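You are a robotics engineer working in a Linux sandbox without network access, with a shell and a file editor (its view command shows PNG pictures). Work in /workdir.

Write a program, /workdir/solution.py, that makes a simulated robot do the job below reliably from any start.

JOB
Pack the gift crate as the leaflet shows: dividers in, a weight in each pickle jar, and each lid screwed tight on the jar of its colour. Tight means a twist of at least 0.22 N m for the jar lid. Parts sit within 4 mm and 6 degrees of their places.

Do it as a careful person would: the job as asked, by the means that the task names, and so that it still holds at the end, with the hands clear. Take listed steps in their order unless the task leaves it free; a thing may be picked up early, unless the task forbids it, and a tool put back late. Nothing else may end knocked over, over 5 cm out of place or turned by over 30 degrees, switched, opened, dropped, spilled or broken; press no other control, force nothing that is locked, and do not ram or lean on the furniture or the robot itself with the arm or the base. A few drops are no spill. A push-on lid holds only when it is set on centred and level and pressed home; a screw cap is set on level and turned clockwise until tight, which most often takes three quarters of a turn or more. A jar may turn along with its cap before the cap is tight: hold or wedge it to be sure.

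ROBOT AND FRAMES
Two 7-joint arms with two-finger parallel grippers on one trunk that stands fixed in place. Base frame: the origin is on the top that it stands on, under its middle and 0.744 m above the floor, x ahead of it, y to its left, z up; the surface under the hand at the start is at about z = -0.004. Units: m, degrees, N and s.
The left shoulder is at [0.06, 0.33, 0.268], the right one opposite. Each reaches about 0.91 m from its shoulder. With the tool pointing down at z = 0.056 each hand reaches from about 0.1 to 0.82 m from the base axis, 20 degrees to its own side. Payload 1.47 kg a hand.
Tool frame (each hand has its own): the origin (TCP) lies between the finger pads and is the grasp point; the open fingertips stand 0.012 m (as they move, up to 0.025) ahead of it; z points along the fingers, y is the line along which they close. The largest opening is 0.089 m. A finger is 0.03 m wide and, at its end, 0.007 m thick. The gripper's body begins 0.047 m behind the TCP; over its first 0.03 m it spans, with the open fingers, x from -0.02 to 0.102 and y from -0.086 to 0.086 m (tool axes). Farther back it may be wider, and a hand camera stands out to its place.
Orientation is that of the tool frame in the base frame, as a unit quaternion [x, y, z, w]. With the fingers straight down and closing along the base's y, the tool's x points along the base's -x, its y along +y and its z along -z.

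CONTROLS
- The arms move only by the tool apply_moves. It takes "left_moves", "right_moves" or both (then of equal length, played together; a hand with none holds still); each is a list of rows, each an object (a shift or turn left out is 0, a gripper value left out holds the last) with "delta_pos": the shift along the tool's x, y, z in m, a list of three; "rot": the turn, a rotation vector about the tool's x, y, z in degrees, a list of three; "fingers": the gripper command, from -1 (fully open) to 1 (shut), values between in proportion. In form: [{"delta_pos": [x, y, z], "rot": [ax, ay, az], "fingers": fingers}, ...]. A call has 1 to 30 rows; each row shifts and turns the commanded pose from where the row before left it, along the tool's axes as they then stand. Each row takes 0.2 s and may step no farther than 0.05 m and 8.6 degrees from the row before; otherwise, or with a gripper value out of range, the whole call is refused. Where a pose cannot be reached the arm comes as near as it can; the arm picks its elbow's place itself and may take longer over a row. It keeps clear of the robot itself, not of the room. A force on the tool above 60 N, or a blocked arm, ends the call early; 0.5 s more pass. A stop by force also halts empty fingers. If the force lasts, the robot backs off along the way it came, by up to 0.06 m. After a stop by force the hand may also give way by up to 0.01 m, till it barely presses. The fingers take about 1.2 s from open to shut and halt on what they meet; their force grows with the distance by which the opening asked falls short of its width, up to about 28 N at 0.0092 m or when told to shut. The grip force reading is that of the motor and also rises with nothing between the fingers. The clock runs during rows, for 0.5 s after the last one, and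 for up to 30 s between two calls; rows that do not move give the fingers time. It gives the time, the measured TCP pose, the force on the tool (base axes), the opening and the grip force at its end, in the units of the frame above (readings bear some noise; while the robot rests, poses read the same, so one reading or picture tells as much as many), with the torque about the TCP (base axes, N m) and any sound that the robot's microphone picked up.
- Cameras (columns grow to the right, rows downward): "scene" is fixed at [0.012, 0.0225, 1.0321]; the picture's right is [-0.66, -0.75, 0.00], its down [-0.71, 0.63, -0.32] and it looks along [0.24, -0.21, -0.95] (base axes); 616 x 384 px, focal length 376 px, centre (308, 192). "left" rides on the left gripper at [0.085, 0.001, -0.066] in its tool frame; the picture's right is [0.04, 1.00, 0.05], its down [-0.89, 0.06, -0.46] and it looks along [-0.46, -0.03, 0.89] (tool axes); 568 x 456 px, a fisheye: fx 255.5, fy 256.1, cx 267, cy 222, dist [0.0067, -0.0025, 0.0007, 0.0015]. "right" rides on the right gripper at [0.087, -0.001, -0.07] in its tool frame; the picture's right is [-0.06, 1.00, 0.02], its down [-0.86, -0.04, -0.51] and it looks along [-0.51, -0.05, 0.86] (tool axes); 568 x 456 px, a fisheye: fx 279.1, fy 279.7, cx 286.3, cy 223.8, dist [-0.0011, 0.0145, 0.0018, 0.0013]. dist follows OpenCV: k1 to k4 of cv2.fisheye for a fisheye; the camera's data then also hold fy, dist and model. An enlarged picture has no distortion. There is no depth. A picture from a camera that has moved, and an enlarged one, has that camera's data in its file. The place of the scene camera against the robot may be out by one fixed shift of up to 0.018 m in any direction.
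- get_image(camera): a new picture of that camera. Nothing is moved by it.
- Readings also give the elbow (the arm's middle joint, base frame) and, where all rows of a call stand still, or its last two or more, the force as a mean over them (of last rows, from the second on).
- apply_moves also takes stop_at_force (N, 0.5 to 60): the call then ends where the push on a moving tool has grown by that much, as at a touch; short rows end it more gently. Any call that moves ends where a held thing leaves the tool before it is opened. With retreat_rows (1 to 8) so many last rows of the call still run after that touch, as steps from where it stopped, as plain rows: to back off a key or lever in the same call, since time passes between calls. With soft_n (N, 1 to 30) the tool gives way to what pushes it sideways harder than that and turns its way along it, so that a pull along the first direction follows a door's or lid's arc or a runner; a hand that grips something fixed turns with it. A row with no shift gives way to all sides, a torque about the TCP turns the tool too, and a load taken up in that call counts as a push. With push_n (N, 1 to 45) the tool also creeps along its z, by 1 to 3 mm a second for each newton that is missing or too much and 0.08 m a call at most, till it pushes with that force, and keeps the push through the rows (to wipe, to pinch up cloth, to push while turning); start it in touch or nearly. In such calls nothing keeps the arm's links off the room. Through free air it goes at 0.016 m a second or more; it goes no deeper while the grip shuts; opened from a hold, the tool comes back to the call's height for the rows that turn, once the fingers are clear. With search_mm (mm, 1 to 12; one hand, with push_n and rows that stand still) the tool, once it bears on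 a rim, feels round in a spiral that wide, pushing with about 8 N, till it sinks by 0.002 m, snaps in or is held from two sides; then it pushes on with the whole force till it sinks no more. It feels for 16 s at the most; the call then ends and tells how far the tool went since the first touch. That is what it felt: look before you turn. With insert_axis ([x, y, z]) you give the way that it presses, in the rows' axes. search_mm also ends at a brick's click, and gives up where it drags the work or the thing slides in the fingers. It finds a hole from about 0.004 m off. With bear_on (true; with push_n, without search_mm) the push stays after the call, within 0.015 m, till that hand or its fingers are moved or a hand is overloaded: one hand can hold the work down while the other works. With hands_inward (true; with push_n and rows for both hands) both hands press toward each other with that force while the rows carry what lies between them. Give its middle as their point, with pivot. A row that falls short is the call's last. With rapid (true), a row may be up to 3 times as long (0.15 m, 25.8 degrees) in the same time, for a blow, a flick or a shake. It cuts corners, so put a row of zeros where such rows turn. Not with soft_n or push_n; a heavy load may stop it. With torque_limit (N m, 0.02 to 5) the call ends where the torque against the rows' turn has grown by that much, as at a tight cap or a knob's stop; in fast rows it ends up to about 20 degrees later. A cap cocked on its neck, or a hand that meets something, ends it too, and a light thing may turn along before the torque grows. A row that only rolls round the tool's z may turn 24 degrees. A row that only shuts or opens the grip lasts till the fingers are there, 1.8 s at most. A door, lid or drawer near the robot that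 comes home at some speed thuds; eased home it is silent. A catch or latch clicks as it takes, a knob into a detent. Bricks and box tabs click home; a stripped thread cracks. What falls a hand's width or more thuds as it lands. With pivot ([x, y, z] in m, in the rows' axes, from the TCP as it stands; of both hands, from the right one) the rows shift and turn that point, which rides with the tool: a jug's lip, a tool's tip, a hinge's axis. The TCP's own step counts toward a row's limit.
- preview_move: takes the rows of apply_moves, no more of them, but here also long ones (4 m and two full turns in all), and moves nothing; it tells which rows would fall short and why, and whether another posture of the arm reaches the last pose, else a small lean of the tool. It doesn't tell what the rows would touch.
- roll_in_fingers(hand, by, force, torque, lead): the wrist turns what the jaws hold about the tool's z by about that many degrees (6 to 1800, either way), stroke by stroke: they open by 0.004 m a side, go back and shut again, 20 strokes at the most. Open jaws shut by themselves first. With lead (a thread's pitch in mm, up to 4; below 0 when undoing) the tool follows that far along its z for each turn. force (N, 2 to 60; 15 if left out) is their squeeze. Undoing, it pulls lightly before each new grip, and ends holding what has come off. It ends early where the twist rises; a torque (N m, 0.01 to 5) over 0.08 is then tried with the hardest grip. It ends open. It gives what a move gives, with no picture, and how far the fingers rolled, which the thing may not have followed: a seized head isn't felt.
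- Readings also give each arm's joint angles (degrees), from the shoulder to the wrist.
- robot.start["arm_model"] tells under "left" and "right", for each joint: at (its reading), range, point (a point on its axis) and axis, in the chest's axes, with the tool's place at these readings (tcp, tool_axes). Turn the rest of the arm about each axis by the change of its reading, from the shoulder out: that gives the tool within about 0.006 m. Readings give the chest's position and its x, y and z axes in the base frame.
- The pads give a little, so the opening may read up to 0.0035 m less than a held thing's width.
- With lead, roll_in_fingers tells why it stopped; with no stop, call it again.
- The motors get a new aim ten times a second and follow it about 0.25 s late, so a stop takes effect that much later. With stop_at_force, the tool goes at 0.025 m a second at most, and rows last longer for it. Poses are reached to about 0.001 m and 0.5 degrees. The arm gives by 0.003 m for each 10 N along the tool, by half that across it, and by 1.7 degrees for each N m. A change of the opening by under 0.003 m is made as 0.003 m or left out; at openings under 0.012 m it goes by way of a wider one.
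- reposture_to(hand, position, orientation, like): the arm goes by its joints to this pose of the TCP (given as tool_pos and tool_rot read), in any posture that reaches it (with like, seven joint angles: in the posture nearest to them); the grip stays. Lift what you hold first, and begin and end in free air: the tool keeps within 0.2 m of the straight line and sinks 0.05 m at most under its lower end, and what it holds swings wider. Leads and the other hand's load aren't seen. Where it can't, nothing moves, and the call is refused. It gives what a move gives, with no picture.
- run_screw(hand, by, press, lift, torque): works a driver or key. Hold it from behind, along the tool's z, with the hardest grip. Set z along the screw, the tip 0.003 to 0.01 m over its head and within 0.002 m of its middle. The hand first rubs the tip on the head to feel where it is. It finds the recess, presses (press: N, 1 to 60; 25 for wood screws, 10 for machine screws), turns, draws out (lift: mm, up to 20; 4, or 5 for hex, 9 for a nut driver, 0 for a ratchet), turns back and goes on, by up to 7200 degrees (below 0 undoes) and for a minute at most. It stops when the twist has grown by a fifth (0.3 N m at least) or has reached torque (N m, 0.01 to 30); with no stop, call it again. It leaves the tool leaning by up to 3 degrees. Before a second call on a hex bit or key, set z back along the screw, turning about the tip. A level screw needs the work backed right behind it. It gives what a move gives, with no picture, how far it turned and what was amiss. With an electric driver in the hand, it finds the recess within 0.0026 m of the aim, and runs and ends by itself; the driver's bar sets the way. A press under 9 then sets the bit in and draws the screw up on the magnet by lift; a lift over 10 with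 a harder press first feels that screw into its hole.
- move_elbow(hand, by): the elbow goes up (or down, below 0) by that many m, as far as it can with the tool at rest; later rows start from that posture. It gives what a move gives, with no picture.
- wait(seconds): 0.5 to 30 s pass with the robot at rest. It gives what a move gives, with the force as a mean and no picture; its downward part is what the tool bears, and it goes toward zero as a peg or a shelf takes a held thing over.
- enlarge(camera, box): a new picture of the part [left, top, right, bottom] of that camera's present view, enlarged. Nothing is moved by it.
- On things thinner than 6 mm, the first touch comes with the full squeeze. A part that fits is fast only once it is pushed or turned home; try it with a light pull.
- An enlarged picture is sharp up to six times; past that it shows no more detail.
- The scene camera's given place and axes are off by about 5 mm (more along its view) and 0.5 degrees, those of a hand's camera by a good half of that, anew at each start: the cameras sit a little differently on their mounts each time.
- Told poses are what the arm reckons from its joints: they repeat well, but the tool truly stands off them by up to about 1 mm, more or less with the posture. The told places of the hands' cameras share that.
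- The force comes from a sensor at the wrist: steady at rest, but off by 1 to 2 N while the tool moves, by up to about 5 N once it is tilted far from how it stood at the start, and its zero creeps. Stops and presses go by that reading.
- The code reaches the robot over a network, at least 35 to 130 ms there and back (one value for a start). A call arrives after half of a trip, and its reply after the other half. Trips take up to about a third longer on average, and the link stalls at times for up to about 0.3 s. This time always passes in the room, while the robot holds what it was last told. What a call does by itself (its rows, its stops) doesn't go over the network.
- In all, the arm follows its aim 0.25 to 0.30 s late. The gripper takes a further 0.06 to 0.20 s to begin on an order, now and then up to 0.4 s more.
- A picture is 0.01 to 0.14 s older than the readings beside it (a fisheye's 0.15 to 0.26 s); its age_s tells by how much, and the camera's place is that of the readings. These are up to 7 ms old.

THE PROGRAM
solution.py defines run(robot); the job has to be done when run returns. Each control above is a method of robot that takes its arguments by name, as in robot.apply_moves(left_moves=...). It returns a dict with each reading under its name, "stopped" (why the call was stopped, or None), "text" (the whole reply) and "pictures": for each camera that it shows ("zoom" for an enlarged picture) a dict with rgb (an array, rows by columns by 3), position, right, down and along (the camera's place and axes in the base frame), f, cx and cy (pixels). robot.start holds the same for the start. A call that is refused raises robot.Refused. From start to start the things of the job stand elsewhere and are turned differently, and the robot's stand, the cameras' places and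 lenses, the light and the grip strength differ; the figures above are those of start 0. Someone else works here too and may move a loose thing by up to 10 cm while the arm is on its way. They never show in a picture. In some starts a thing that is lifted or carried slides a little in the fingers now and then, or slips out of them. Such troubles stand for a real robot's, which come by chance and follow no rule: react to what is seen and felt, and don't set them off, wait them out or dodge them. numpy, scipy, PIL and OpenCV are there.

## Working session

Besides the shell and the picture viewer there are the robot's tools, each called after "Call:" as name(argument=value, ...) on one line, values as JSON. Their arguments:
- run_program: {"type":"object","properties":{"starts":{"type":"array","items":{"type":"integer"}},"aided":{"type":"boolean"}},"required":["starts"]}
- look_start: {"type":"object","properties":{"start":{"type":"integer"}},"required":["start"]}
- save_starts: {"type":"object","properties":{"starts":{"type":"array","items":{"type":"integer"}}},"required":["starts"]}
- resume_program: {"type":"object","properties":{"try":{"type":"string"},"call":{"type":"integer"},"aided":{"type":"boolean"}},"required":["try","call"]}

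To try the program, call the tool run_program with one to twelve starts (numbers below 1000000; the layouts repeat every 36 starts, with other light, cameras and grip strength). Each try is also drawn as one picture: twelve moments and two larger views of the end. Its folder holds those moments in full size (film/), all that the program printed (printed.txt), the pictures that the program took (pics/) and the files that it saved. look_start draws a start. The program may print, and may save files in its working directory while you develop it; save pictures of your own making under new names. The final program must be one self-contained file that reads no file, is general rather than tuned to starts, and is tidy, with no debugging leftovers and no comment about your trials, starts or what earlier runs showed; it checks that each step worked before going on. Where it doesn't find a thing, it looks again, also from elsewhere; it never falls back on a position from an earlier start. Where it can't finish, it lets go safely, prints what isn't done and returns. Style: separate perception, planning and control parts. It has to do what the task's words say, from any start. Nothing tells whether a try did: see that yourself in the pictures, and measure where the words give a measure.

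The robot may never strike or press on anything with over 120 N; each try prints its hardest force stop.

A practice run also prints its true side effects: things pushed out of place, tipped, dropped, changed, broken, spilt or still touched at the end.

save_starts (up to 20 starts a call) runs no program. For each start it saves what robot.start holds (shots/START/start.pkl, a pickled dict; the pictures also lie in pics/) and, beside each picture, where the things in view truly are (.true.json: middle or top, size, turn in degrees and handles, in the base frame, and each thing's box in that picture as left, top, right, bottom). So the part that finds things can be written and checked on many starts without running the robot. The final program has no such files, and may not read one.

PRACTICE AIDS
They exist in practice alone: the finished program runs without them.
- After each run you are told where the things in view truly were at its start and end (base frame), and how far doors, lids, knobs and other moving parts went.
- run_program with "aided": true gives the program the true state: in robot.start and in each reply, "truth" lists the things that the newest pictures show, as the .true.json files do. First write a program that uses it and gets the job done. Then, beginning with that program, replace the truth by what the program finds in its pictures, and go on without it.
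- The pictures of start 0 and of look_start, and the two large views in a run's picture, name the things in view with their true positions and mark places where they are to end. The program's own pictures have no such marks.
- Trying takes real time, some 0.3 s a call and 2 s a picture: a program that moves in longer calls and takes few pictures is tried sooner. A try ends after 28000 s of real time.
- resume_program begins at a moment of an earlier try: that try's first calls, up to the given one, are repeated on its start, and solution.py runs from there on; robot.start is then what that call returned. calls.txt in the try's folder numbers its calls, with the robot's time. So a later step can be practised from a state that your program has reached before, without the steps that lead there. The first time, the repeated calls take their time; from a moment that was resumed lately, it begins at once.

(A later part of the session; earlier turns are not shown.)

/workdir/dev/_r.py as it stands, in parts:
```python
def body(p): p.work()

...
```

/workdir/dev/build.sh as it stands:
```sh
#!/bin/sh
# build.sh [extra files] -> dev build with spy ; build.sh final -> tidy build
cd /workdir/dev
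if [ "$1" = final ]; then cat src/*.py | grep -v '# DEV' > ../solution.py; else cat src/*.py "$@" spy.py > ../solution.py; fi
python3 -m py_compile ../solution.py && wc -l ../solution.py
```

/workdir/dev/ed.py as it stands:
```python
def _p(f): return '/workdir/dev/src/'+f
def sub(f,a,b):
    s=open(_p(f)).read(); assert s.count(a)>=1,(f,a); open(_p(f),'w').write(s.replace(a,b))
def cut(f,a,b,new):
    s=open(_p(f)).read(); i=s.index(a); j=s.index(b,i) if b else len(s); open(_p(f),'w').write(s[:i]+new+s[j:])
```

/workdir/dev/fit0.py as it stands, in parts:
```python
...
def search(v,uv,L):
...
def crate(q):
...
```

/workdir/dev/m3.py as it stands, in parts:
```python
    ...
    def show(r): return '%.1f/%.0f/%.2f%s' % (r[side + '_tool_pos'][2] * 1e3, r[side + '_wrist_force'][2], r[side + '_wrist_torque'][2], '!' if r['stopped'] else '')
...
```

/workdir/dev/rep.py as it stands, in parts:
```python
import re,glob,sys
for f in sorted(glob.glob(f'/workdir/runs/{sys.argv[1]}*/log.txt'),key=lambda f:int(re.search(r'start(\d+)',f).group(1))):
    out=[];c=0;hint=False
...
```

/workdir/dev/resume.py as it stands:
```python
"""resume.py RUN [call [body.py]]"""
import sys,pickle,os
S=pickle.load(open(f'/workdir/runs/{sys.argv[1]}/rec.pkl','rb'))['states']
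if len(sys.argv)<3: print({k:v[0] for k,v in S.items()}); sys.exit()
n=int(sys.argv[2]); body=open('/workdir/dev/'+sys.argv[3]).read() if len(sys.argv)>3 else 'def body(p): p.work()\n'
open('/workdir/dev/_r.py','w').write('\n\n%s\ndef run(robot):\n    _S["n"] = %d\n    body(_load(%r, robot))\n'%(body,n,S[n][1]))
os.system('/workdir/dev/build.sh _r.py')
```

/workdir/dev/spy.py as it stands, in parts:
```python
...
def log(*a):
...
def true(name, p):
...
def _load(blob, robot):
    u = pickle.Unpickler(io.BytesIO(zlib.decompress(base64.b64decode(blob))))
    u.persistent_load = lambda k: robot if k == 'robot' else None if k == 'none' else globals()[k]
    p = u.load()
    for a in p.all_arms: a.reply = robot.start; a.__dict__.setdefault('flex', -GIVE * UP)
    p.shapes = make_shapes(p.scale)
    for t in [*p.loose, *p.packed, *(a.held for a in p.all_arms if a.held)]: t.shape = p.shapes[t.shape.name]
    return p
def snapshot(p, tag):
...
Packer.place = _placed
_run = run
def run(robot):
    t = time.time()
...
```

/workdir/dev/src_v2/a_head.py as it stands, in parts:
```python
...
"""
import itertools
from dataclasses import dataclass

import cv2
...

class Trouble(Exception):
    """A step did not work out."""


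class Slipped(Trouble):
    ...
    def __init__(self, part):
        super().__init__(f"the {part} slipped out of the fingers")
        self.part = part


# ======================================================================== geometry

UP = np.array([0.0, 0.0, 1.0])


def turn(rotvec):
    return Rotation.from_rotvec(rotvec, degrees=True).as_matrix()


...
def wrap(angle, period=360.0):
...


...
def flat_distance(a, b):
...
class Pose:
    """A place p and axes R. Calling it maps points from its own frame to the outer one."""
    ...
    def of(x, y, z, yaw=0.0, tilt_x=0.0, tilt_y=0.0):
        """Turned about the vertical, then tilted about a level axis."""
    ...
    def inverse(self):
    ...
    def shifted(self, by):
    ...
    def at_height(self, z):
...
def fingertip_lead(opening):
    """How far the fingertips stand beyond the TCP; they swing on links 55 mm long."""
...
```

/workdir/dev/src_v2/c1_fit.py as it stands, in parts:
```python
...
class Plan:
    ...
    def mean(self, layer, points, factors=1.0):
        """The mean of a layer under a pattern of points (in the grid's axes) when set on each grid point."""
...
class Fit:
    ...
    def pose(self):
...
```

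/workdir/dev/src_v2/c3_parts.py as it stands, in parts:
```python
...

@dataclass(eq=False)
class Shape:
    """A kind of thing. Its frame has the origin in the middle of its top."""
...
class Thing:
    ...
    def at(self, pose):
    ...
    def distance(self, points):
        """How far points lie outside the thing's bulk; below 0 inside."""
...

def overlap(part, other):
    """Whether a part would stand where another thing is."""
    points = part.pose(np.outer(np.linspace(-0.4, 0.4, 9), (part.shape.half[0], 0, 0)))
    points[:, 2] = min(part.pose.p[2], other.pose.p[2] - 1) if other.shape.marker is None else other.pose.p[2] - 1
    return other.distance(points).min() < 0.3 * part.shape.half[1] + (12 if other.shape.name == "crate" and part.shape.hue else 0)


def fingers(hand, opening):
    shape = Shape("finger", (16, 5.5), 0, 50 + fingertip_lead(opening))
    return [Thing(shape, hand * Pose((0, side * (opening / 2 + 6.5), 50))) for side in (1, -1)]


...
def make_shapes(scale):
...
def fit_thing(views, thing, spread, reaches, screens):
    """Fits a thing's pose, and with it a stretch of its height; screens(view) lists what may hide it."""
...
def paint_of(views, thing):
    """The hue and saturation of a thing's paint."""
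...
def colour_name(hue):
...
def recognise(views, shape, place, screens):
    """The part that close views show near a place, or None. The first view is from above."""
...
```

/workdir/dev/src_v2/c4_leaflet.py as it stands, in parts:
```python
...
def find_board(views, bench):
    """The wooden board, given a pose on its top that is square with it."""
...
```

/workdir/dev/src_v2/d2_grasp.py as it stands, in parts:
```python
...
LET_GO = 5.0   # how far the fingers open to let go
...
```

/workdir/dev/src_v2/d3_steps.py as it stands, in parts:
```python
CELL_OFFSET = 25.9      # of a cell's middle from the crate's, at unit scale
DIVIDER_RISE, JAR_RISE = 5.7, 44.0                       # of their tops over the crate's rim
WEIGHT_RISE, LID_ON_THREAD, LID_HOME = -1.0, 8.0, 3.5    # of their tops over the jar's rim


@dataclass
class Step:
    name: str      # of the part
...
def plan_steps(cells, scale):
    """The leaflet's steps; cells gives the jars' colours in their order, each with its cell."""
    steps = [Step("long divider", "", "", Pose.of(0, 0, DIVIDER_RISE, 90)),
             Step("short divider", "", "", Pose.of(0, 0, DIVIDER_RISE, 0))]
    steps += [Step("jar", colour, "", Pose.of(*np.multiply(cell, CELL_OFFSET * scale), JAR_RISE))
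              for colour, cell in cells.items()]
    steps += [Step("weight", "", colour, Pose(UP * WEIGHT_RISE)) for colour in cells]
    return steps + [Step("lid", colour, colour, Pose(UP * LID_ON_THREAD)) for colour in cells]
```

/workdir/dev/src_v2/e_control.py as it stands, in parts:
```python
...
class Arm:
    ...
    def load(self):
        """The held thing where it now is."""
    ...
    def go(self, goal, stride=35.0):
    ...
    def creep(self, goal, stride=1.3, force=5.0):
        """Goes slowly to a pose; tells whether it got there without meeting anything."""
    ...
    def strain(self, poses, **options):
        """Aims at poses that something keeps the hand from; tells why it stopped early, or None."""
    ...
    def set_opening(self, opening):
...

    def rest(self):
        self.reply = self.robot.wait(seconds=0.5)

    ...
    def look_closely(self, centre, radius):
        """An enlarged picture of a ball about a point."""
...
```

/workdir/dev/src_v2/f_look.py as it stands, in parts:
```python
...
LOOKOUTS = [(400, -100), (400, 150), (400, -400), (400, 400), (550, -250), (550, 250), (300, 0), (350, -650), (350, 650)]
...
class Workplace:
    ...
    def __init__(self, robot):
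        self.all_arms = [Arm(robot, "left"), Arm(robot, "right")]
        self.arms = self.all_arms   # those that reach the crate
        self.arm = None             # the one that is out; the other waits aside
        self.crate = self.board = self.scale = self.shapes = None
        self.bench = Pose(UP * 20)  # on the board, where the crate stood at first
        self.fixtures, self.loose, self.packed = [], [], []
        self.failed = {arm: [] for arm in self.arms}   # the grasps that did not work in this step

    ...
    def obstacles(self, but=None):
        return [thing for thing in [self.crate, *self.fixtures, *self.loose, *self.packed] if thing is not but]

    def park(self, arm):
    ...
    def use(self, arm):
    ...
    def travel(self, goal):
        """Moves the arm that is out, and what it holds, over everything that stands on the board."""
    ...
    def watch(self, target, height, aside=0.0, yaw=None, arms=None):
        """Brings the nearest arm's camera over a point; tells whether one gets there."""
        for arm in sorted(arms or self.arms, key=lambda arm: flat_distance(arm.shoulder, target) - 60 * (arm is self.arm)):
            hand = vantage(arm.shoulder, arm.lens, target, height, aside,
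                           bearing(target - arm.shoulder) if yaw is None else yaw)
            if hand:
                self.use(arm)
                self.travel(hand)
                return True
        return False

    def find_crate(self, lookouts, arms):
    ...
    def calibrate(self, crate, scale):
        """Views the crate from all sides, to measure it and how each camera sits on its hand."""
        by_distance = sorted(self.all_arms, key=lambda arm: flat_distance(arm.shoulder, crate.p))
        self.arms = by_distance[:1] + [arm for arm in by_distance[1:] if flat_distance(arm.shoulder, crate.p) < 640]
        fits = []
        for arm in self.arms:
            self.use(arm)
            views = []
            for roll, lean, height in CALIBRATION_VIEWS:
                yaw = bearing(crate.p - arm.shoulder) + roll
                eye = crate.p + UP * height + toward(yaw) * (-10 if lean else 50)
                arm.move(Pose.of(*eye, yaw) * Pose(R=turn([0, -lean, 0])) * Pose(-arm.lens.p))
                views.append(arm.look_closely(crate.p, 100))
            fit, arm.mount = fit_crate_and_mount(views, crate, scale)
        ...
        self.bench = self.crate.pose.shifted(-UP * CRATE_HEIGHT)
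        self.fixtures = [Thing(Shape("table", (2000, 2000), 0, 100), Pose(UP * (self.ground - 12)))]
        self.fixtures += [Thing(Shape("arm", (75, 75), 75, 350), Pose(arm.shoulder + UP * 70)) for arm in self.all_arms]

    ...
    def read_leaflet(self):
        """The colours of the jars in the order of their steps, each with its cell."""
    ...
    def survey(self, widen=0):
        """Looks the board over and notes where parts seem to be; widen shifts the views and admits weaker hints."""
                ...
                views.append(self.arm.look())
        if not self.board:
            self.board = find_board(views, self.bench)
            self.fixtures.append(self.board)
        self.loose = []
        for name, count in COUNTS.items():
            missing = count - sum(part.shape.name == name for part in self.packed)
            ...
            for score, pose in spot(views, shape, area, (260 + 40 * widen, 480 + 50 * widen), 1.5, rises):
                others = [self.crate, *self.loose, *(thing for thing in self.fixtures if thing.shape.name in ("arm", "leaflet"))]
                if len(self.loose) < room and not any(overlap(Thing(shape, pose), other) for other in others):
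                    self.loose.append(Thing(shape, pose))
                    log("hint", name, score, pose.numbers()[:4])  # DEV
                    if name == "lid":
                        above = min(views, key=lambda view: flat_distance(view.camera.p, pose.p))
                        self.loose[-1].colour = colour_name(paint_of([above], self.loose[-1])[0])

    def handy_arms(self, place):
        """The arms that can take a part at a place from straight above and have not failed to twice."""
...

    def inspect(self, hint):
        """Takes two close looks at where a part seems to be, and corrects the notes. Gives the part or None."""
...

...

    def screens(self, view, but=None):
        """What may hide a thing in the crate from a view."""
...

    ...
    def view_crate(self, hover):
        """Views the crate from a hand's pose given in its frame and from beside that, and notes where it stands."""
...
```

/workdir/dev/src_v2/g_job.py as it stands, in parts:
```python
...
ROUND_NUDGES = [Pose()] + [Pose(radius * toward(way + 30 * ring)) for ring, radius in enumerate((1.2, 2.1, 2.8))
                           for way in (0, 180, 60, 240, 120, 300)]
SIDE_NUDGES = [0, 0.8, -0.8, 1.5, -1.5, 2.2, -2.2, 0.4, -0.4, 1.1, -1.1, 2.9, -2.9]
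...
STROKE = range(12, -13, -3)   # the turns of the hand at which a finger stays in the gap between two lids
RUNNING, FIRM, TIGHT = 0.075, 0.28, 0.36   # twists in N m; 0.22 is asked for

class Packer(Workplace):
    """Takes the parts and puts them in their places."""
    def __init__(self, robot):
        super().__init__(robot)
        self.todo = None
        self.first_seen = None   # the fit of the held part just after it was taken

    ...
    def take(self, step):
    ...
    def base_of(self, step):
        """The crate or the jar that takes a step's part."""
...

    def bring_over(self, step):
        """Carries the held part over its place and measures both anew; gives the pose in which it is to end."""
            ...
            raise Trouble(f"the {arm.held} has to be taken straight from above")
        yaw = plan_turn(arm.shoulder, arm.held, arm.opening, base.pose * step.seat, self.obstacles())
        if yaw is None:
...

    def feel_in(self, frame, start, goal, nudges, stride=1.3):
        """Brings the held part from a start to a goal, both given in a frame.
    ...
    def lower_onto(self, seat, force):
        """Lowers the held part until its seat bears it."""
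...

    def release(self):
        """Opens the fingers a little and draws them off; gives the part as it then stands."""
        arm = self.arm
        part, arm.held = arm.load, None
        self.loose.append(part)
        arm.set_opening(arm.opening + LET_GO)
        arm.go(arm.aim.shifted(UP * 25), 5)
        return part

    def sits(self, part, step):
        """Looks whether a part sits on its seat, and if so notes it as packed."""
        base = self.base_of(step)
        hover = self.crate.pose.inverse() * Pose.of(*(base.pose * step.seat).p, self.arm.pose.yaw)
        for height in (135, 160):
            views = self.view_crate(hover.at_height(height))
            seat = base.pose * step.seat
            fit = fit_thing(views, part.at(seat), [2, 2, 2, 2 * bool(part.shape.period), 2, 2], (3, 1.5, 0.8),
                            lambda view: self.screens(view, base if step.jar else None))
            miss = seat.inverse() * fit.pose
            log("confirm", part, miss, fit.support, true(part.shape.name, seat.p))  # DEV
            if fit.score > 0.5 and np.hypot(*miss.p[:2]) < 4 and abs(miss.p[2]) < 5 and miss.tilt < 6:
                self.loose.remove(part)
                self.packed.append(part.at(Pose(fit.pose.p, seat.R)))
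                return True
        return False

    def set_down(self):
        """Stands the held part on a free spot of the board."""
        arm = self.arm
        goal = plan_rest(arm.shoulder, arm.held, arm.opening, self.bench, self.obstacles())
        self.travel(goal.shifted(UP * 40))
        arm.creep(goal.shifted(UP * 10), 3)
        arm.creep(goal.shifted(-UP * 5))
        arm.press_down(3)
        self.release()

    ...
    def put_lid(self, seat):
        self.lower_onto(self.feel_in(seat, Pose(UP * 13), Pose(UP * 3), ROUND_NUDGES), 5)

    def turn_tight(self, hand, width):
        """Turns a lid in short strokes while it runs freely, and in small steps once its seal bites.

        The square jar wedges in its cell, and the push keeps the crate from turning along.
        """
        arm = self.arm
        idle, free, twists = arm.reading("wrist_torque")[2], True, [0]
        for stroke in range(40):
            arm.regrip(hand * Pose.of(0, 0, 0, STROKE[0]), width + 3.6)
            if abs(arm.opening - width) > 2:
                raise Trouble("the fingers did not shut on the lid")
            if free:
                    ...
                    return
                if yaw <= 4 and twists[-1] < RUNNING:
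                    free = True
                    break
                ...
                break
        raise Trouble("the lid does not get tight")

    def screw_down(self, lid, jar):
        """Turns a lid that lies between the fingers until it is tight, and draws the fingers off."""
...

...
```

```bash
cd /workdir; for f in runs/*/log.txt; do grep -H "left the tool" $f | sed -E 's#runs/##; s#/log.txt##; s/ F \[.*\] w/ w/' | cut -c1-150; done; for f in runs/*/log.txt; do n=$(grep -n "left the tool" $f | head -1 | cut -d: -f1); [ -n "$n" ] && echo $f $(head -$n $f | grep -E " found " | tail -1 | cut -c1-70); done
```

```text
010_start2:169 t298 p47   > l apply 7  [467.2 70.3 167.2] w 0.00 stopped in row 6 (left hand): the held thing left the tool; the commanded pose is now
010_start2:<run_path>.Trouble: the left arm did not get to [468.  70. 183.]: stopped in row 6 (left hand): the held thing left the tool; the commanded
014_start0:892 t1412 p188   > l apply 3  [367.4 -174.2 121.0] w 0.00 stopped in row 1 (left hand): the held thing left the tool 
014_start1:553 t857 p135   > l apply 15  [487.1 175.8 159.4] w 0.00 stopped in row 6 (left hand): the held thing left the tool 
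014_start10:131 t218 p39   > r apply 7  [482.6 -31.1 76.8] w 0.00 stopped in row 7 (right hand): the held thing left the tool 
014_start21:798 t1189 p176   > r apply 2  [450.7 -423.4 152.7] w 0.00 stopped in row 2 (right hand): the held thing left the tool 
014_start25:809 t1239 p178   > r apply 2  [383.7 -25.1 148.1] w 0.00 stopped in row 2 (right hand): the held thing left the tool 
014_start5:794 t1213 p174   > r apply 2  [375.4 -12.8 152.6] w 0.00 stopped in row 2 (right hand): the held thing left the tool 
014_start7:796 t1227 p169   > l apply 2  [348.6 14.0 149.4] w 0.00 stopped in row 2 (left hand): the held thing left the tool 
014_start8:288 t464 p73   > l apply 7  [389.7 200.3 208.5] w 12.10 stopped in row 6 (left hand): the held thing left the tool 
014_start9:671 t1027 p155   > r apply 26  [480.8 -19.3 178.2] w 19.60 stopped in row 18 (right hand): the held thing left the tool ['heard: thud']
016_start10:667 t1006 p153   > r apply 8  [374.1 14.6 115.2] w 26.30 stopped in row 3 (right hand): the held thing left the tool 
016_start10:<run_path>.Trouble: the right arm did not get to [362.  12. 140.]: stopped in row 3 (right hand): the held thing left the tool; the comman
016_start7:469 t701 p114   > l apply 5 {'stop_at_force': 3.5} [346.8 -42.1 122.8] w 0.00 stopped in row 5 (left hand): the held thing left the tool 
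016_start7:658 t1005 p151   > r apply 8  [399.6 18.9 123.3] w 24.50 stopped in row 8 (right hand): the held thing left the tool 
016_start7:<run_path>.Trouble: the right arm did not get to [399.  18. 148.]: stopped in row 8 (right hand): the held thing left the tool; the command
017_start7:685 t1050 p8   > r apply 7  [331.1 -46.8 151.4] w 19.60 stopped in row 7 (right hand): the held thing left the tool 
017_start7:685 t1050 p8 TROUBLE the right arm did not get to [332. -47. 151.]: stopped in row 7 (right hand): the held thing left the tool; the comman
runs/010_start2/log.txt 156 t275 p44 found short divider [453.0 48.5 52.1 55.1 0.00 0.00] TRUE
runs/014_start0/log.txt 850 t1334 p182 found red lid [358.0 236.3 20.6 0.00 0.00 0.00] TRUE ja
runs/014_start1/log.txt 537 t833 p132 found weight [578.0 217.4 16.9 0.00 0.00 0.00] TRUE pick
runs/014_start10/log.txt 117 t193 p36 found long divider [482.9 -31.3 46.8 84.3 0.00 0.00] TRUE
runs/014_start21/log.txt 757 t1115 p170 found yellow lid [576.2 -664.6 24.0 0.00 0.00 0.00] TRU
runs/014_start25/log.txt 765 t1159 p172 found yellow lid [496.4 -200.3 20.3 0.00 0.00 0.00] TRU
runs/014_start5/log.txt 753 t1140 p168 found purple lid [374.2 -248.4 23.9 0.00 0.00 0.00] TRU
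runs/014_start7/log.txt 744 t1139 p163 found red lid [500.0 284.9 21.7 0.00 0.00 0.00] TRUE ja
runs/014_start8/log.txt 274 t445 p70 found purple jar [389.6 200.0 89.4 67.8 0.00 0.00] TRUE g
runs/014_start9/log.txt 655 t1001 p152 found yellow lid [507.5 -272.8 24.9 0.00 0.00 0.00] TRU
runs/016_start10/log.txt 604 t893 p145 found purple lid [423.9 -316.1 16.2 0.00 0.00 0.00] TRUE
runs/016_start7/log.txt 442 t657 p108 found weight [291.7 81.8 26.8 0.00 0.00 0.00] TRUE pickl
runs/017_start7/log.txt 599 t901 p2 found green lid [365.5 -373.2 21.5 0.00 0.00 0.00] TRUE ja
```

```bash
cd /workdir; ls runs/014_start8 runs/014_start8/film; python3 - <<'E'
import cv2,glob,numpy as np
ims=[]
for r in ('010_start2','014_start1','014_start10','014_start8','014_start9'):
    fs=sorted(glob.glob(f'runs/{r}/film/*'))
    print(r,fs[-1],cv2.imread(fs[-1]).shape)
E
```

```text
runs/014_start8:
calls.txt
film
film.png
log.txt
pics
printed.txt
rec.pkl
solution.py

runs/014_start8/film:
00_0s.png
01_29s.png
02_46s.png
03_72s.png
04_100s.png
05_129s.png
06_154s.png
07_211s.png
08_265s.png
09_329s.png
10_387s.png
11_464s.png
010_start2 runs/010_start2/film/11_298s.png (400, 640, 3)
014_start1 runs/014_start1/film/11_857s.png (400, 640, 3)
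014_start10 runs/014_start10/film/11_218s.png (400, 640, 3)
014_start8 runs/014_start8/film/11_464s.png (400, 640, 3)
014_start9 runs/014_start9/film/11_1027s.png (400, 640, 3)
```

```bash
cd /workdir; python3 - <<'E'
import cv2,glob,numpy as np
ims=[]
for r in ('010_start2','014_start1','014_start10','014_start8','014_start9'):
    fs=sorted(glob.glob(f'runs/{r}/film/*'))
    im=cv2.imread(fs[-1]); cv2.putText(im,r,(5,390),0,0.7,(0,0,255),2); ims.append(im)
ims.append(ims[0]*0)
cv2.imwrite('/tmp/s.png',np.vstack([np.hstack(ims[i:i+2]) for i in (0,2,4)]))
E
```

```text
(no output)
```

View /tmp/s.png

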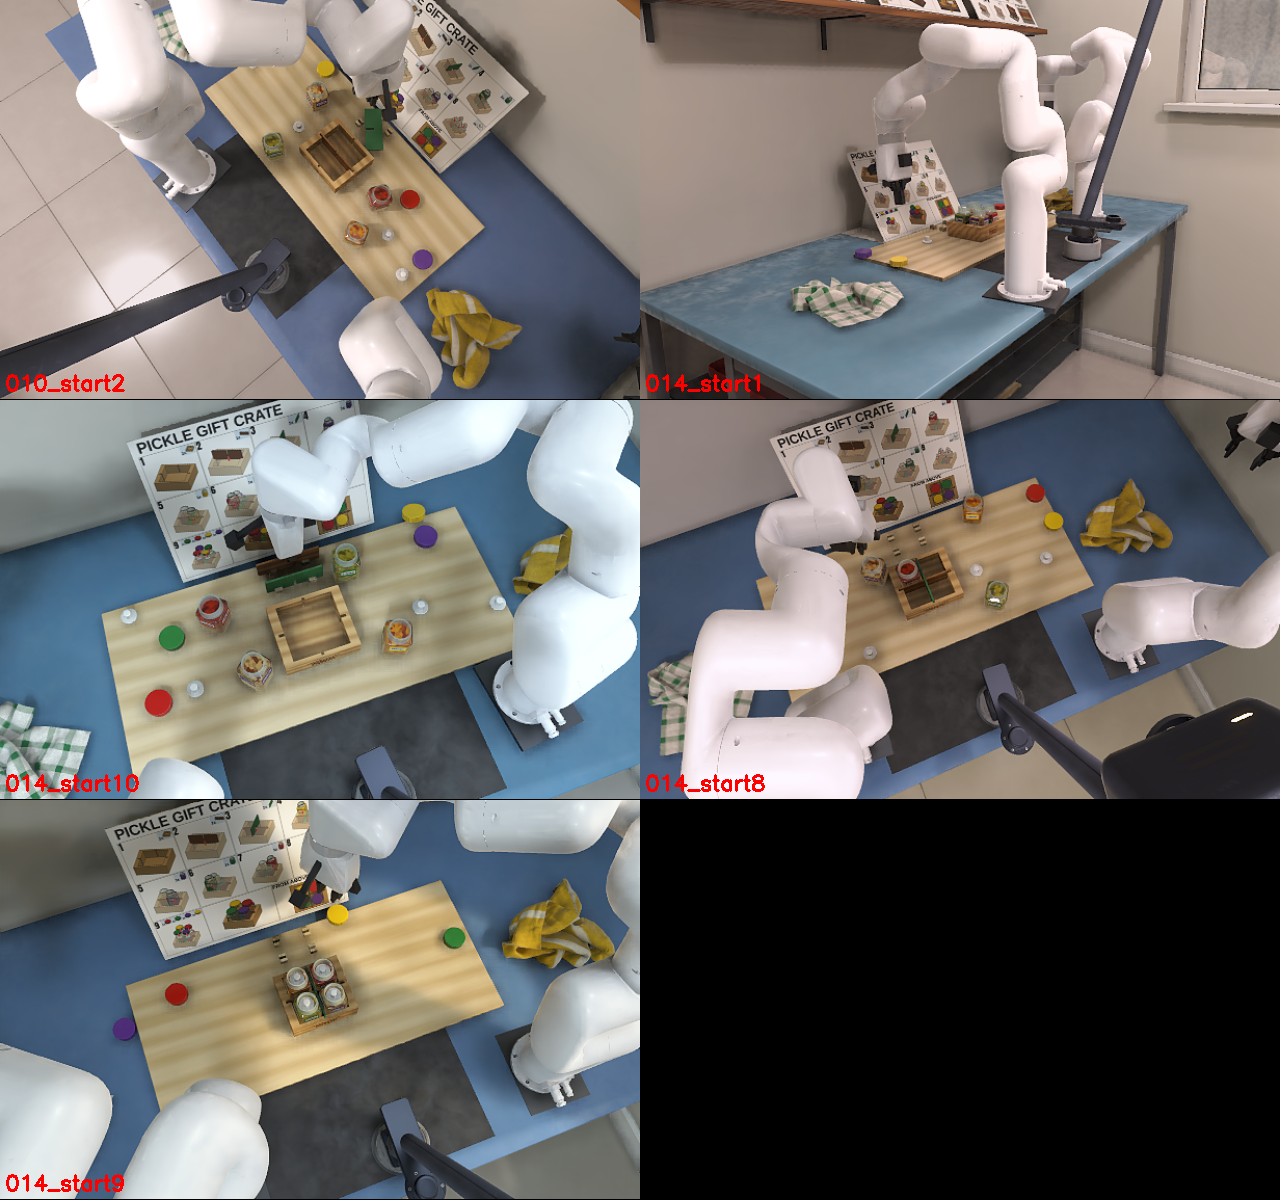

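```bash
cd /workdir; python3 - <<'E'
import re,glob,numpy as np
np.set_printoptions(precision=2,suppress=True)
D={}
for f in glob.glob('runs/019*/log.txt'):
    for l in open(f):
        m=re.search(r' confirm (.*?) \[(.*?)\] \[(.*?)\]',l)
        if m: D.setdefault(m.group(1).split()[-1],[]).append([float(x) for x in (m.group(2)+' '+m.group(3)).split()])
for k,v in D.items():
    v=np.array(v); print(k,len(v)); print(' min',v.min(0),v[:,6:].mean(1).min()); print(' max',v.max(0)); print(' mean',v.mean(0))
E
grep -h "END" runs/019*/log.txt | cut -c1-60
```

```text
divider 20
 min [-0.46 -0.59 -0.24 -0.16 -0.19 -0.33  0.32  0.41] 0.5800000000000001
 max [0.75 0.75 1.15 0.38 0.19 0.81 1.   1.  ]
 mean [0.08 0.08 0.46 0.06 0.01 0.15 0.89 0.89]
jar 40
 min [-1.16 -0.89 -2.16 -3.38 -1.95 -2.3   0.55  0.72] 0.665
 max [1.08 1.4  1.87 1.27 1.66 1.74 0.91 0.97]
 mean [ 0.    0.05 -0.54 -0.04 -0.02 -0.47  0.72  0.88]
weight 40
 min [-1.34 -1.85 -1.15 -0.   -2.49 -1.87  0.73  0.55] 0.7050000000000001
 max [ 1.35  2.98  1.67 -0.    1.63  1.5   1.    0.93]
 mean [ 0.09  0.13  0.53  0.   -0.23 -0.42  0.87  0.76]
lid 38
 min [-1.31 -1.69 -1.61 -0.   -1.66 -2.12  0.56  0.71] 0.755
 max [ 1.3   1.66  2.63 -0.    1.85  1.55  1.    0.97]
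 mean [ 0.19 -0.01  1.15  0.    0.25 -0.49  0.8   0.89]
1180 t1920 p237 END real 2432.73 cpu 123.90
996 t1745 p181 END real 2155.49 cpu 69.83
948 t1611 p178 END real 2021.57 cpu 69.56
982 t1650 p192 END real 2041.92 cpu 86.05
1013 t1746 p211 END real 2077.07 cpu 89.61
964 t1734 p178 END real 2126.01 cpu 69.58
1021 t1697 p203 END real 2025.31 cpu 90.55
995 t1707 p183 END real 2179.30 cpu 72.07
1092 t1937 p207 END real 2469.64 cpu 93.73
1068 t1791 p212 END real 2156.31 cpu 103.71
```

```bash
cd /workdir; python3 - <<'E'
import re,glob,numpy as np
np.set_printoptions(precision=1,suppress=True)
for f in sorted(glob.glob('runs/019*/log.txt')):
    z=[];tj=[];tl=[];cr=[]
    for l in open(f):
        m=re.search(r'p\d+ jar \[(.*?)\].* top (\d+)',l)
        if m: z.append(float(m.group(1).split()[2])); tj.append(int(m.group(2)))
        m=re.search(r'confirm \w+ lid .* top (\d+)',l)
        if m: tl.append(int(m.group(1)))
        m=re.search(r'p\d+ crate \[(.*?)\].* top (\d+)',l)
        if m: cr.append(float(m.group(1).split()[2])-int(m.group(2)))
    print(f[9:16],np.array(z)-np.median(tj),'lid-jar',np.array(tl)-np.median(tj),'crate',np.round([min(cr),np.mean(cr),max(cr)],1))
E
```

```text
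start1/ [-1.1 -1.1 -0.3 -0.9 -0.5 -1.   0.9 -1. ] lid-jar [3. 3. 3. 3.] crate [-1.1 -0.6 -0.1]
start11 [-0.4 -0.3 -0.4 -1.   0.  -0.6 -1.4 -0.2] lid-jar [3. 3. 3. 3.] crate [-0.8  0.1  0.6]
start12 [ 0.  -0.4 -0.3 -1.5 -1.2 -0.5  0.3 -0.6] lid-jar [3. 3. 3. 3.] crate [-1.3  0.   1. ]
start13 [-1.4 -1.2 -1.5 -0.6 -1.3 -1.2 -1.9 -1.1] lid-jar [3. 3. 3. 3.] crate [-1.5 -0.5  0.2]
start16 [-0.5 -1.1 -0.7 -1.2 -0.1 -1.1  0.5] lid-jar [3. 3.] crate [-0.9 -0.1  0.4]
start19 [-1.6 -1.1 -2.1 -1.3 -1.  -1.7 -1.  -1.3] lid-jar [3. 3. 3. 3.] crate [-1.8 -0.7  0.2]
start22 [-2.  -1.1 -1.2 -0.3 -0.6 -0.6  0.3 -1.3] lid-jar [3. 3. 3. 3.] crate [-1.5 -0.7  0.5]
start27 [-1.  -1.3 -1.1 -1.3 -1.8 -2.  -1.4 -0.7] lid-jar [3. 3. 3. 3.] crate [-2.1 -0.7  0.1]
start31 [-0.5 -0.3 -1.  -1.7 -0.4 -0.1 -1.2 -0.7] lid-jar [3. 3. 3. 3.] crate [-0.9 -0.1  0.9]
start35 [-1.  -1.3 -1.3 -0.5 -0.7 -0.6 -0.2 -2. ] lid-jar [3. 3. 3. 3.] crate [-1. -0.  1.]
```

```bash
cd /workdir/dev; python3 - <<'E'
from ed import *
sub('a_head.py','''import itertools
from dataclasses''','''import itertools
from contextlib import suppress
from dataclasses''')
sub('a_head.py','''class Trouble(Exception):
    """A step did not work out."""
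''','''class Stuck(Exception):
    """The job cannot be finished."""


class Trouble(Exception):
    """Something did not work out, and may be tried again."""
''')
sub('a_head.py','''        self.part = part

''','''        self.part = part


def persist(tries, action, *arguments):
    """Repeats an action until it ends without trouble."""
    for _ in range(tries - 1):
        with suppress(Trouble):
            return action(*arguments)
    return action(*arguments)

''')
cut('c3_parts.py','def overlap(','def fingers(','''def overlap(part, other, margin=5):
    """Whether the middle of a part would be where another thing stands."""
    middle = part.pose.at_height(min(part.pose.p[2], other.pose.p[2] - 1))
    return other.distance(middle(np.outer(np.linspace(-0.4, 0.4, 9), (part.shape.half[0], 0, 0)))).min() < margin


''')
sub('d3_steps.py','WEIGHT_RISE, LID_ON_THREAD, LID_HOME = -1.0, 8.0, 3.5    # of their tops over the jar\'s rim',
 'WEIGHT_RISE, LID_RISE = -1.0, 4.5    # of their tops over the jar\'s rim\nLID_TRAVEL = 3.5                     # from where a lid meets the thread to where it is tight')
sub('d3_steps.py','DIVIDER_RISE, JAR_RISE = 5.7, 44.0                       #','DIVIDER_RISE, JAR_RISE = 5.7, 44.0   #')
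sub('d3_steps.py','CELL_OFFSET = 25.9      #','CELL_OFFSET = 25.9                   #')
sub('d3_steps.py','Pose(UP * LID_ON_THREAD)','Pose(UP * LID_RISE)')
f='f_look.py'
cut(f,'                others = [self.crate, *self.loose,','                    log("hint"','''                hint = Thing(shape, pose)
                taken = overlap(hint, self.crate, 12) or any(overlap(hint, other) for other in self.loose + self.fixtures)
                if len(self.loose) < room and not taken:
                    self.loose.append(hint)
''')
sub(f,"self.loose[-1].colour = colour_name(paint_of([above], self.loose[-1])[0])","hint.colour = colour_name(paint_of([above], hint)[0])")
sub(f,"self.crate = self.board = self.scale = self.shapes = None","self.crate = self.board = self.table = self.scale = self.shapes = None")
sub(f,"        return [thing for thing in [self.crate, *self.fixtures, *self.loose, *self.packed] if thing is not but]",
"        things = [self.table, self.board, self.crate, *self.fixtures, *self.loose, *self.packed]\n        return [thing for thing in things if thing is not but]")
sub(f,'''self.fixtures = [Thing(Shape("table", (2000, 2000), 0, 100), Pose(UP * (self.ground - 12)))]
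        self.fixtures += [''','''self.table = Thing(Shape("table", (2000, 2000), 0, 100), Pose(UP * (self.ground - 12)))
        self.fixtures = [''')
sub(f,'''        if not self.board:
            self.board = find_board(views, self.bench)
            self.fixtures.append(self.board)
''','''        self.board = self.board or find_board(views, self.bench)
''')
cut(f,'    def inspect(','    def screens(','''    def levels(self, hint):
        """The heights at which a part may stand: on the ground, or on what the crate holds."""
        if not overlap(hint, self.crate, 40):
            return [self.ground]
        top = max(thing.pose.p[2] for thing in [self.crate, *self.packed] if thing.shape is not hint.shape)
        return [top, top - 15, self.ground]

    def inspect(self, hint, level):
        """Takes two close looks at where a part seems to stand. Gives the part or None."""
        shape, views = hint.shape, []
        place = hint.pose.at_height(level + shape.height).p
        yaw = self.bench.yaw + wrap(hint.pose.yaw + 90 - self.bench.yaw, 180) if shape.hue else None
        height = max(215 - shape.height, 160)
        for aside in (0, 85):
            if not self.watch(place, height, aside, yaw, [self.arm] if views else self.handy_arms(place)):
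                return None
            views.append(self.arm.look_closely(place - UP * shape.height / 4, 1.1 * max(shape.half) + 25))
        return recognise(views, shape, place, self.screens)

    def verify(self, hint):
        """Replaces a note of where a part seems to be by what close looks show. Gives the part or None."""
        self.loose.remove(hint)
        for level in self.levels(hint):
            part = self.inspect(hint, level)
            if part and not any(part.shape is other.shape and np.linalg.norm(part.pose.p - other.pose.p) < 8
                                for other in self.packed):
                self.loose = [other for other in self.loose if not overlap(part, other)] + [part]
                return part
        return None

    def find(self, name, colour=""):
        """A loose part, freshly measured."""
        for widen in (None, 0, 1, 0.5):
            if widen is not None:
                self.survey(widen)
            hints = [hint for hint in self.loose if hint.shape.name == name and (hint.colour in ("", colour) or widen)]
            for hint in sorted(hints, key=lambda hint: (hint.colour != colour, flat_distance(hint.pose.p, self.arm.shoulder))):
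                part = hint in self.loose and self.verify(hint)
                if part and part.colour == colour:
                    return part
        raise Stuck(f"no {colour or 'loose'} {name} was found")

''')
E
grep -n "widen" src/f_look.py | head; cd ..; python3 - <<'E'
import json,glob,numpy as np
d=[]
for s in range(36):
    T={}
    for f in glob.glob(f'/workdir/shots/{s}/**/*.true.json',recursive=True):
        j=json.load(open(f)); j=j if isinstance(j,list) else j.get('things',j)
        for t in j: T[t['name']]=t
    dv=[t for n,t in T.items() if 'divider' in n and 'rack' not in n]; cr=[t for n,t in T.items() if 'crate' in n]
    if len(dv)==2 and cr: d.append([np.hypot(*(np.array(a['centre'][:2])-b['centre'][:2]))*1e3 for a,b in (dv,(dv[0],cr[0]),(dv[1],cr[0]))])
print(np.min(d,0),np.max(d,0),len(d),list(T))
E
```

```text
129:    def survey(self, widen=0):
130:        """Looks the board over and notes where parts seem to be; widen shifts the views and admits weaker hints."""
132:        stations = [(x + 35 * widen * np.sign(x), y * (1 + widen / 8)) for x, ys in
144:            shape, room = self.shapes[name], len(self.loose) + missing + 2 * widen
147:            for score, pose in spot(views, shape, area, (260 + 40 * widen, 480 + 50 * widen), 1.5, rises):
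196:        for widen in (None, 0, 1, 0.5):
197:            if widen is not None:
198:                self.survey(widen)
199:            hints = [hint for hint in self.loose if hint.shape.name == name and (hint.colour in ("", colour) or widen)]
[25.49509757 92.4175308  89.94442729] [ 61.13100686 205.64532574 179.88885457] 36 ['long divider', 'short divider', 'lime pickle jar', 'pickle weight', 'chilli pickle jar', 'garlic pickle jar', 'mango pickle jar', 'jar lid', 'gift crate', 'pickle crate board']
```

```bash
cd /workdir/dev; python3 - <<'E'
from ed import *
f='f_look.py'
sub(f,'''        self.loose = []
        for name''','''        self.loose = [part for part in self.loose if overlap(part, self.crate, 12)]
        for name''')
sub(f,'''            for hint in sorted(hints, key=lambda hint: (hint.colour != colour, flat_distance(hint.pose.p, self.arm.shoulder))):
''','''            hints.sort(key=lambda hint: (hint.colour != colour, not overlap(hint, self.crate),
                                         flat_distance(hint.pose.p, self.arm.shoulder)))
            for hint in hints:
''')
f='g_job.py'
cut(f,'    def release(','    def set_down(','''    def release(self):
        """Opens the fingers a little and draws them off; gives the part as it then stands."""
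        part, self.arm.held = self.arm.load, None
        self.loose.append(part)
        self.arm.draw_off(self.arm.opening + LET_GO)
        return part

    def locate(self, part, step):
        """Looks for a part on its seat; gives its pose if it sits there, or None."""
        base = self.base_of(step)
        hover = self.crate.pose.inverse() * Pose.of(*self.seat_of(step).p, self.arm.pose.yaw)
        for height in (135, 160):
            views = self.view_crate(hover.at_height(height))
            seat = self.seat_of(step)
            fit = fit_thing(views, part.at(seat), [2, 2, 2, 2 * bool(part.shape.period), 2, 2], (3, 1.5, 0.8),
                            lambda view: self.screens(view, base if step.jar else None))
            miss = seat.inverse() * fit.pose
            log("confirm", part, miss, fit.support, true(part.shape.name, seat.p))  # DEV
            if fit.score > 0.5 and np.hypot(*miss.p[:2]) < 4 and abs(miss.p[2]) < 5 and miss.tilt < 6:
                return Pose(fit.pose.p, seat.R)
        return None

    def tick_off(self, step, part):
        self.todo.remove(step)
        self.packed.append(part)

    def confirm(self, part, step):
        """Ticks a step off if a loose part shows on its seat, and tells whether it does."""
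        pose = self.locate(part, step)
        if pose:
            self.loose.remove(part)
            self.tick_off(step, part.at(pose))
        return bool(pose)

''')
sub(f,'''    def bring_over(''','''    def seat_of(self, step):
        return self.base_of(step).pose * step.seat

    def bring_over(''')
sub(f,"arm.opening, base.pose * step.seat, self.obstacles())","arm.opening, self.seat_of(step), self.obstacles())")
sub(f,'''        self.lower_onto(self.feel_in(seat, Pose(UP * 13), Pose(UP * 3), ROUND_NUDGES), 5)''',
'''        on_thread = seat.shifted(UP * LID_TRAVEL)
        self.lower_onto(self.feel_in(on_thread, Pose(UP * 13), Pose(UP * 3), ROUND_NUDGES), 5)''')
sub(f,"width + 3.6","width + LID_PLAY")
sub(f,'''                raise Trouble("the fingers did not shut on the lid")''','''                return False''')
sub(f,'''                    return
                if yaw <= 4''','''                    return True
                if yaw <= 4''')
sub(f,'''        raise Trouble("the lid does not get tight")''','''        return False''')
sub(f,'''        The square jar wedges in its cell, and the push keeps the crate from turning along.
''','''        The square jar wedges in its cell, and the push keeps the crate from turning along.
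        Tells whether the lid got tight.
''')
sub(f,"RUNNING, FIRM, TIGHT =","LID_PLAY = 3.6                # how far the fingers open in that gap\nRUNNING, FIRM, TIGHT =")
sub(f,"self.todo = None\n","self.todo = None         # the steps that are left\n")
cut(f,'    def screw_down(',None,'''    def screw_down(self, step):
        """Screws the held lid tight. Where that is cut short, it measures the lid anew and goes on."""
        arm = self.arm
        lid, arm.held, width = arm.load, None, arm.opening
        square = arm.aim.yaw - self.crate.pose.yaw
        rim = np.median([part.pose.p[2] for part in self.packed if part.shape.name == "jar"])
        place, tight = lid.pose, False
        arm.set_opening(width + LID_PLAY)
        for attempt in range(4):
            with suppress(Trouble):
                if place and not tight:
                    hand = Pose.of(*place.p[:2], rim - 1.5 + fingertip_lead(width), self.crate.pose.yaw + square)
                    if attempt:
                        self.travel(hand.shifted(UP * 25))
                    tight = any(arm.creep(hand * Pose((0, aside, 0)), force=10) for aside in SIDE_NUDGES)
                    tight = tight and self.turn_tight(Pose(arm.aim.p, hand.R), width)
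                    arm.draw_off(width + LID_PLAY)
                place = self.locate(lid, step)
                if place and tight:
                    return self.tick_off(step, lid.at(place))
        raise Stuck(f"the {lid} did not get tight")

    def recover(self, part):
        """Looks for a part that slipped out of the fingers; it may have fallen into a place that is meant for it."""
        self.loose.append(part)
        near = [step for step in self.todo if (step.name, step.colour) == (part.shape.name, part.colour)
                and step.name != "lid" and flat_distance(part.pose.p, self.seat_of(step).p) < 30]
        if not any(self.confirm(part, step) for step in near):
            self.verify(part)

    def place(self, step):
        """One try at a step."""
        put = {"jar": self.put_jar, "weight": self.put_weight, "lid": self.put_lid}.get(step.name, self.put_divider)
        try:
            if self.arm.held:
                self.set_down()
            self.take(step)
            put(self.bring_over(step))
        except Slipped as slip:
            log("SLIP", slip, slip.part.pose)  # DEV
            self.recover(slip.part)
        else:
            if step.name == "lid":
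                self.screw_down(step)
            else:
                self.confirm(self.release(), step)
        if step in self.todo:
            raise Trouble(f"the {step} does not sit in its place")

    def prepare(self):
        """Finds the crate, reads the leaflet and looks for the parts."""
        for arm in self.all_arms:
            self.park(arm)
        self.calibrate(*self.find_crate(LOOKOUTS, self.all_arms))
        self.todo = plan_steps(self.read_leaflet(), self.scale)
        self.survey()

    def work(self):
        while self.todo:
            self.failed = {arm: [] for arm in self.all_arms}
            persist(8, self.place, self.todo[0])

    def withdraw(self):
        """Stands down what is still held and clears the hands."""
        if self.arm and self.arm.held:
            self.set_down()
        self.use(None)


def run(robot):
    packer = Packer(robot)
    try:
        persist(3, packer.prepare)
        packer.work()
        print("The crate is packed and all lids are tight.")
    except (Trouble, Stuck, robot.Refused) as reason:
        print(f"Gave up: {reason}. Not done: {', '.join(map(str, packer.todo or ['all steps']))}.")
    try:
        persist(3, packer.withdraw)
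    except (Trouble, robot.Refused) as reason:
        print(f"The hands are not clear: {reason}.")
''')
sub('e_control.py','''    def rest(self):''','''    def draw_off(self, opening):
        """Eases off, opens the fingers and lifts them clear."""
        self.strain([self.pose])
        self.set_opening(opening)
        self.go(self.aim.shifted(UP * 25), 5)

    def rest(self):''')
sub('d3_steps.py','@dataclass\nclass Step','@dataclass(eq=False)\nclass Step')
s=open('spy.py').read()
s=s.replace("_run = run\n","""_ti = Trouble.__init__
def _tinit(s, *a): _ti(s, *a); log('TROUBLE', *a)
Trouble.__init__ = _tinit
_run = run
""")
s=s.replace("    p.shapes = make_shapes(p.scale)\n","""    p.shapes = make_shapes(p.scale)
    if 'table' not in p.__dict__: p.table = p.fixtures.pop(0); p.fixtures.remove(p.board)
""")
open('spy.py','w').write(s)
s=open('resume.py').read().replace("def body(p): p.work()","def body(p): p.work(); p.withdraw()"); open('resume.py','w').write(s)
E
./build.sh
```

```text
1643 ../solution.py
```

```bash
cd /workdir/dev; python3 - <<'E'
from ed import *
f='g_job.py'
cut(f,'    def screw_down(','    def recover(','''    def screw_down(self, step):
        """Screws the held lid tight. Where that is cut short, it measures the lid anew and goes on."""
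        arm = self.arm
        lid, arm.held, width = arm.load, None, arm.opening
        square = arm.aim.yaw - self.crate.pose.yaw
        rim = np.median([part.pose.p[2] for part in self.packed if part.shape.name == "jar"])
        arm.set_opening(width + LID_PLAY)
        for attempt in range(4):
            with suppress(Trouble):
                hand = Pose.of(*lid.pose.p[:2], rim - 1.5 + fingertip_lead(width), self.crate.pose.yaw + square)
                if attempt:
                    self.travel(hand.shifted(UP * 25))
                tight = arm.creep(hand, force=10) and self.turn_tight(hand, width)
                arm.draw_off(width + LID_PLAY)
                seen = self.locate(lid, step)
                log("screwed", tight, seen and seen.p[2] - rim)  # DEV
                lid = lid.at(seen or lid.pose)
                if tight and seen and seen.p[2] < rim + LID_RISE + 2.8:
                    return self.tick_off(step, lid)
        raise Stuck(f"the {lid} did not get tight")

''')
E
python3 resume.py 019_start16 811
```

```text
1649 ../solution.py
```

Call:
resume_program(try="019_start16", call=811, aided=true)

```text
start 16: the program ran to its end; ended at 1789 s after 200 calls; force stops 0; side effects: none; picture: runs/020_start16/film.png
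truly, at the start (base frame, m): long divider middle [0.478, -0.021, 0.027], turned 83.0 degrees; short divider middle [0.436, -0.016, 0.027], turned 83.0 degrees; garlic pickle jar middle [0.465, 0.113, 0.045], turned -176.0 degrees; pickle weight middle [0.316, 0.147, 0.013], turned 131.0 degrees; lime pickle jar middle [0.186, -0.14, 0.045], turned 39.0 degrees; pickle weight middle [0.218, -0.194, 0.013], turned 10.0 degrees; mango pickle jar middle [0.242, 0.217, 0.045], turned 72.0 degrees; pickle weight middle [0.355, 0.316, 0.013], turned -113.0 degrees; chilli pickle jar middle [0.397, -0.129, 0.045], turned 138.0 degrees; pickle weight middle [0.192, -0.34, 0.013], turned -92.0 degrees; jar lid middle [0.456, 0.2, 0.011], turned 32.0 degrees; jar lid middle [0.446, -0.329, 0.011], turned -57.0 degrees; jar lid middle [0.513, 0.34, 0.011], turned 114.0 degrees; jar lid middle [0.291, -0.316, 0.011], turned 31.0 degrees; gift crate middle [0.324, -0.003, 0.026], turned -97.0 degrees; pickle crate board middle [0.334, -0.005, 0.005], turned -97.0 degrees
truly, at the end (base frame, m): long divider middle [0.324, -0.002, 0.033], turned 81.0 degrees; short divider middle [0.325, -0.001, 0.033], turned -9.0 degrees; garlic pickle jar middle [0.358, 0.022, 0.051], turned 169.0 degrees; pickle weight middle [0.302, 0.031, 0.081], turned 136.0 degrees; lime pickle jar middle [0.291, -0.026, 0.051], turned 81.0 degrees; pickle weight middle [0.359, 0.022, 0.081], turned 72.0 degrees; mango pickle jar middle [0.301, 0.031, 0.051], turned 79.0 degrees; pickle weight middle [0.292, -0.028, 0.081], turned 146.0 degrees; chilli pickle jar middle [0.349, -0.034, 0.051], turned 167.0 degrees; jar lid middle [0.358, 0.022, 0.089], turned -28.0 degrees; jar lid middle [0.291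, -0.026, 0.089], turned -42.0 degrees; jar lid middle [0.301, 0.031, 0.089], turned 40.0 degrees; jar lid middle [0.349, -0.034, 0.089], turned 40.0 degrees; checked napkin middle [0.355, 0.594, 0.006], its own corners [[0.405, 0.644, -0.008], [0.43, 0.54, 0.019], [0.33, 0.441, -0.008], [0.26, 0.7, -0.007]], 39% lying open; striped towel middle [0.225, -0.53, 0.014], its own corners [[0.226, -0.473, -0.006], [0.115, -0.598, -0.005], [0.322, -0.62, -0.005], [0.198, -0.461, 0.041]], 24% lying open
```

```bash
cd /workdir; dev/lg 020_start16 'STEP|TROUBLE|slid|tight|screwed' 130; dev/build.sh
```

```text
811 p0 STEP yellow lid for the yellow jar
901 p8 tight 18 [0, 12, 11, 14, 15, 17, 19, 19, 23, 25, 27, 27, 25, 27, 66] [-0.30 -0.60 18.0]
911 p10 screwed True 5.01
911 p10 STEP red lid for the red jar
999 p18 tight 19 [0, 1, 0, 2, 0, 17, 21, 20, 20, 31, 78] [0.90 -0.60 17.2]
1009 p20 screwed True 3.97
1642 ../solution.py
```

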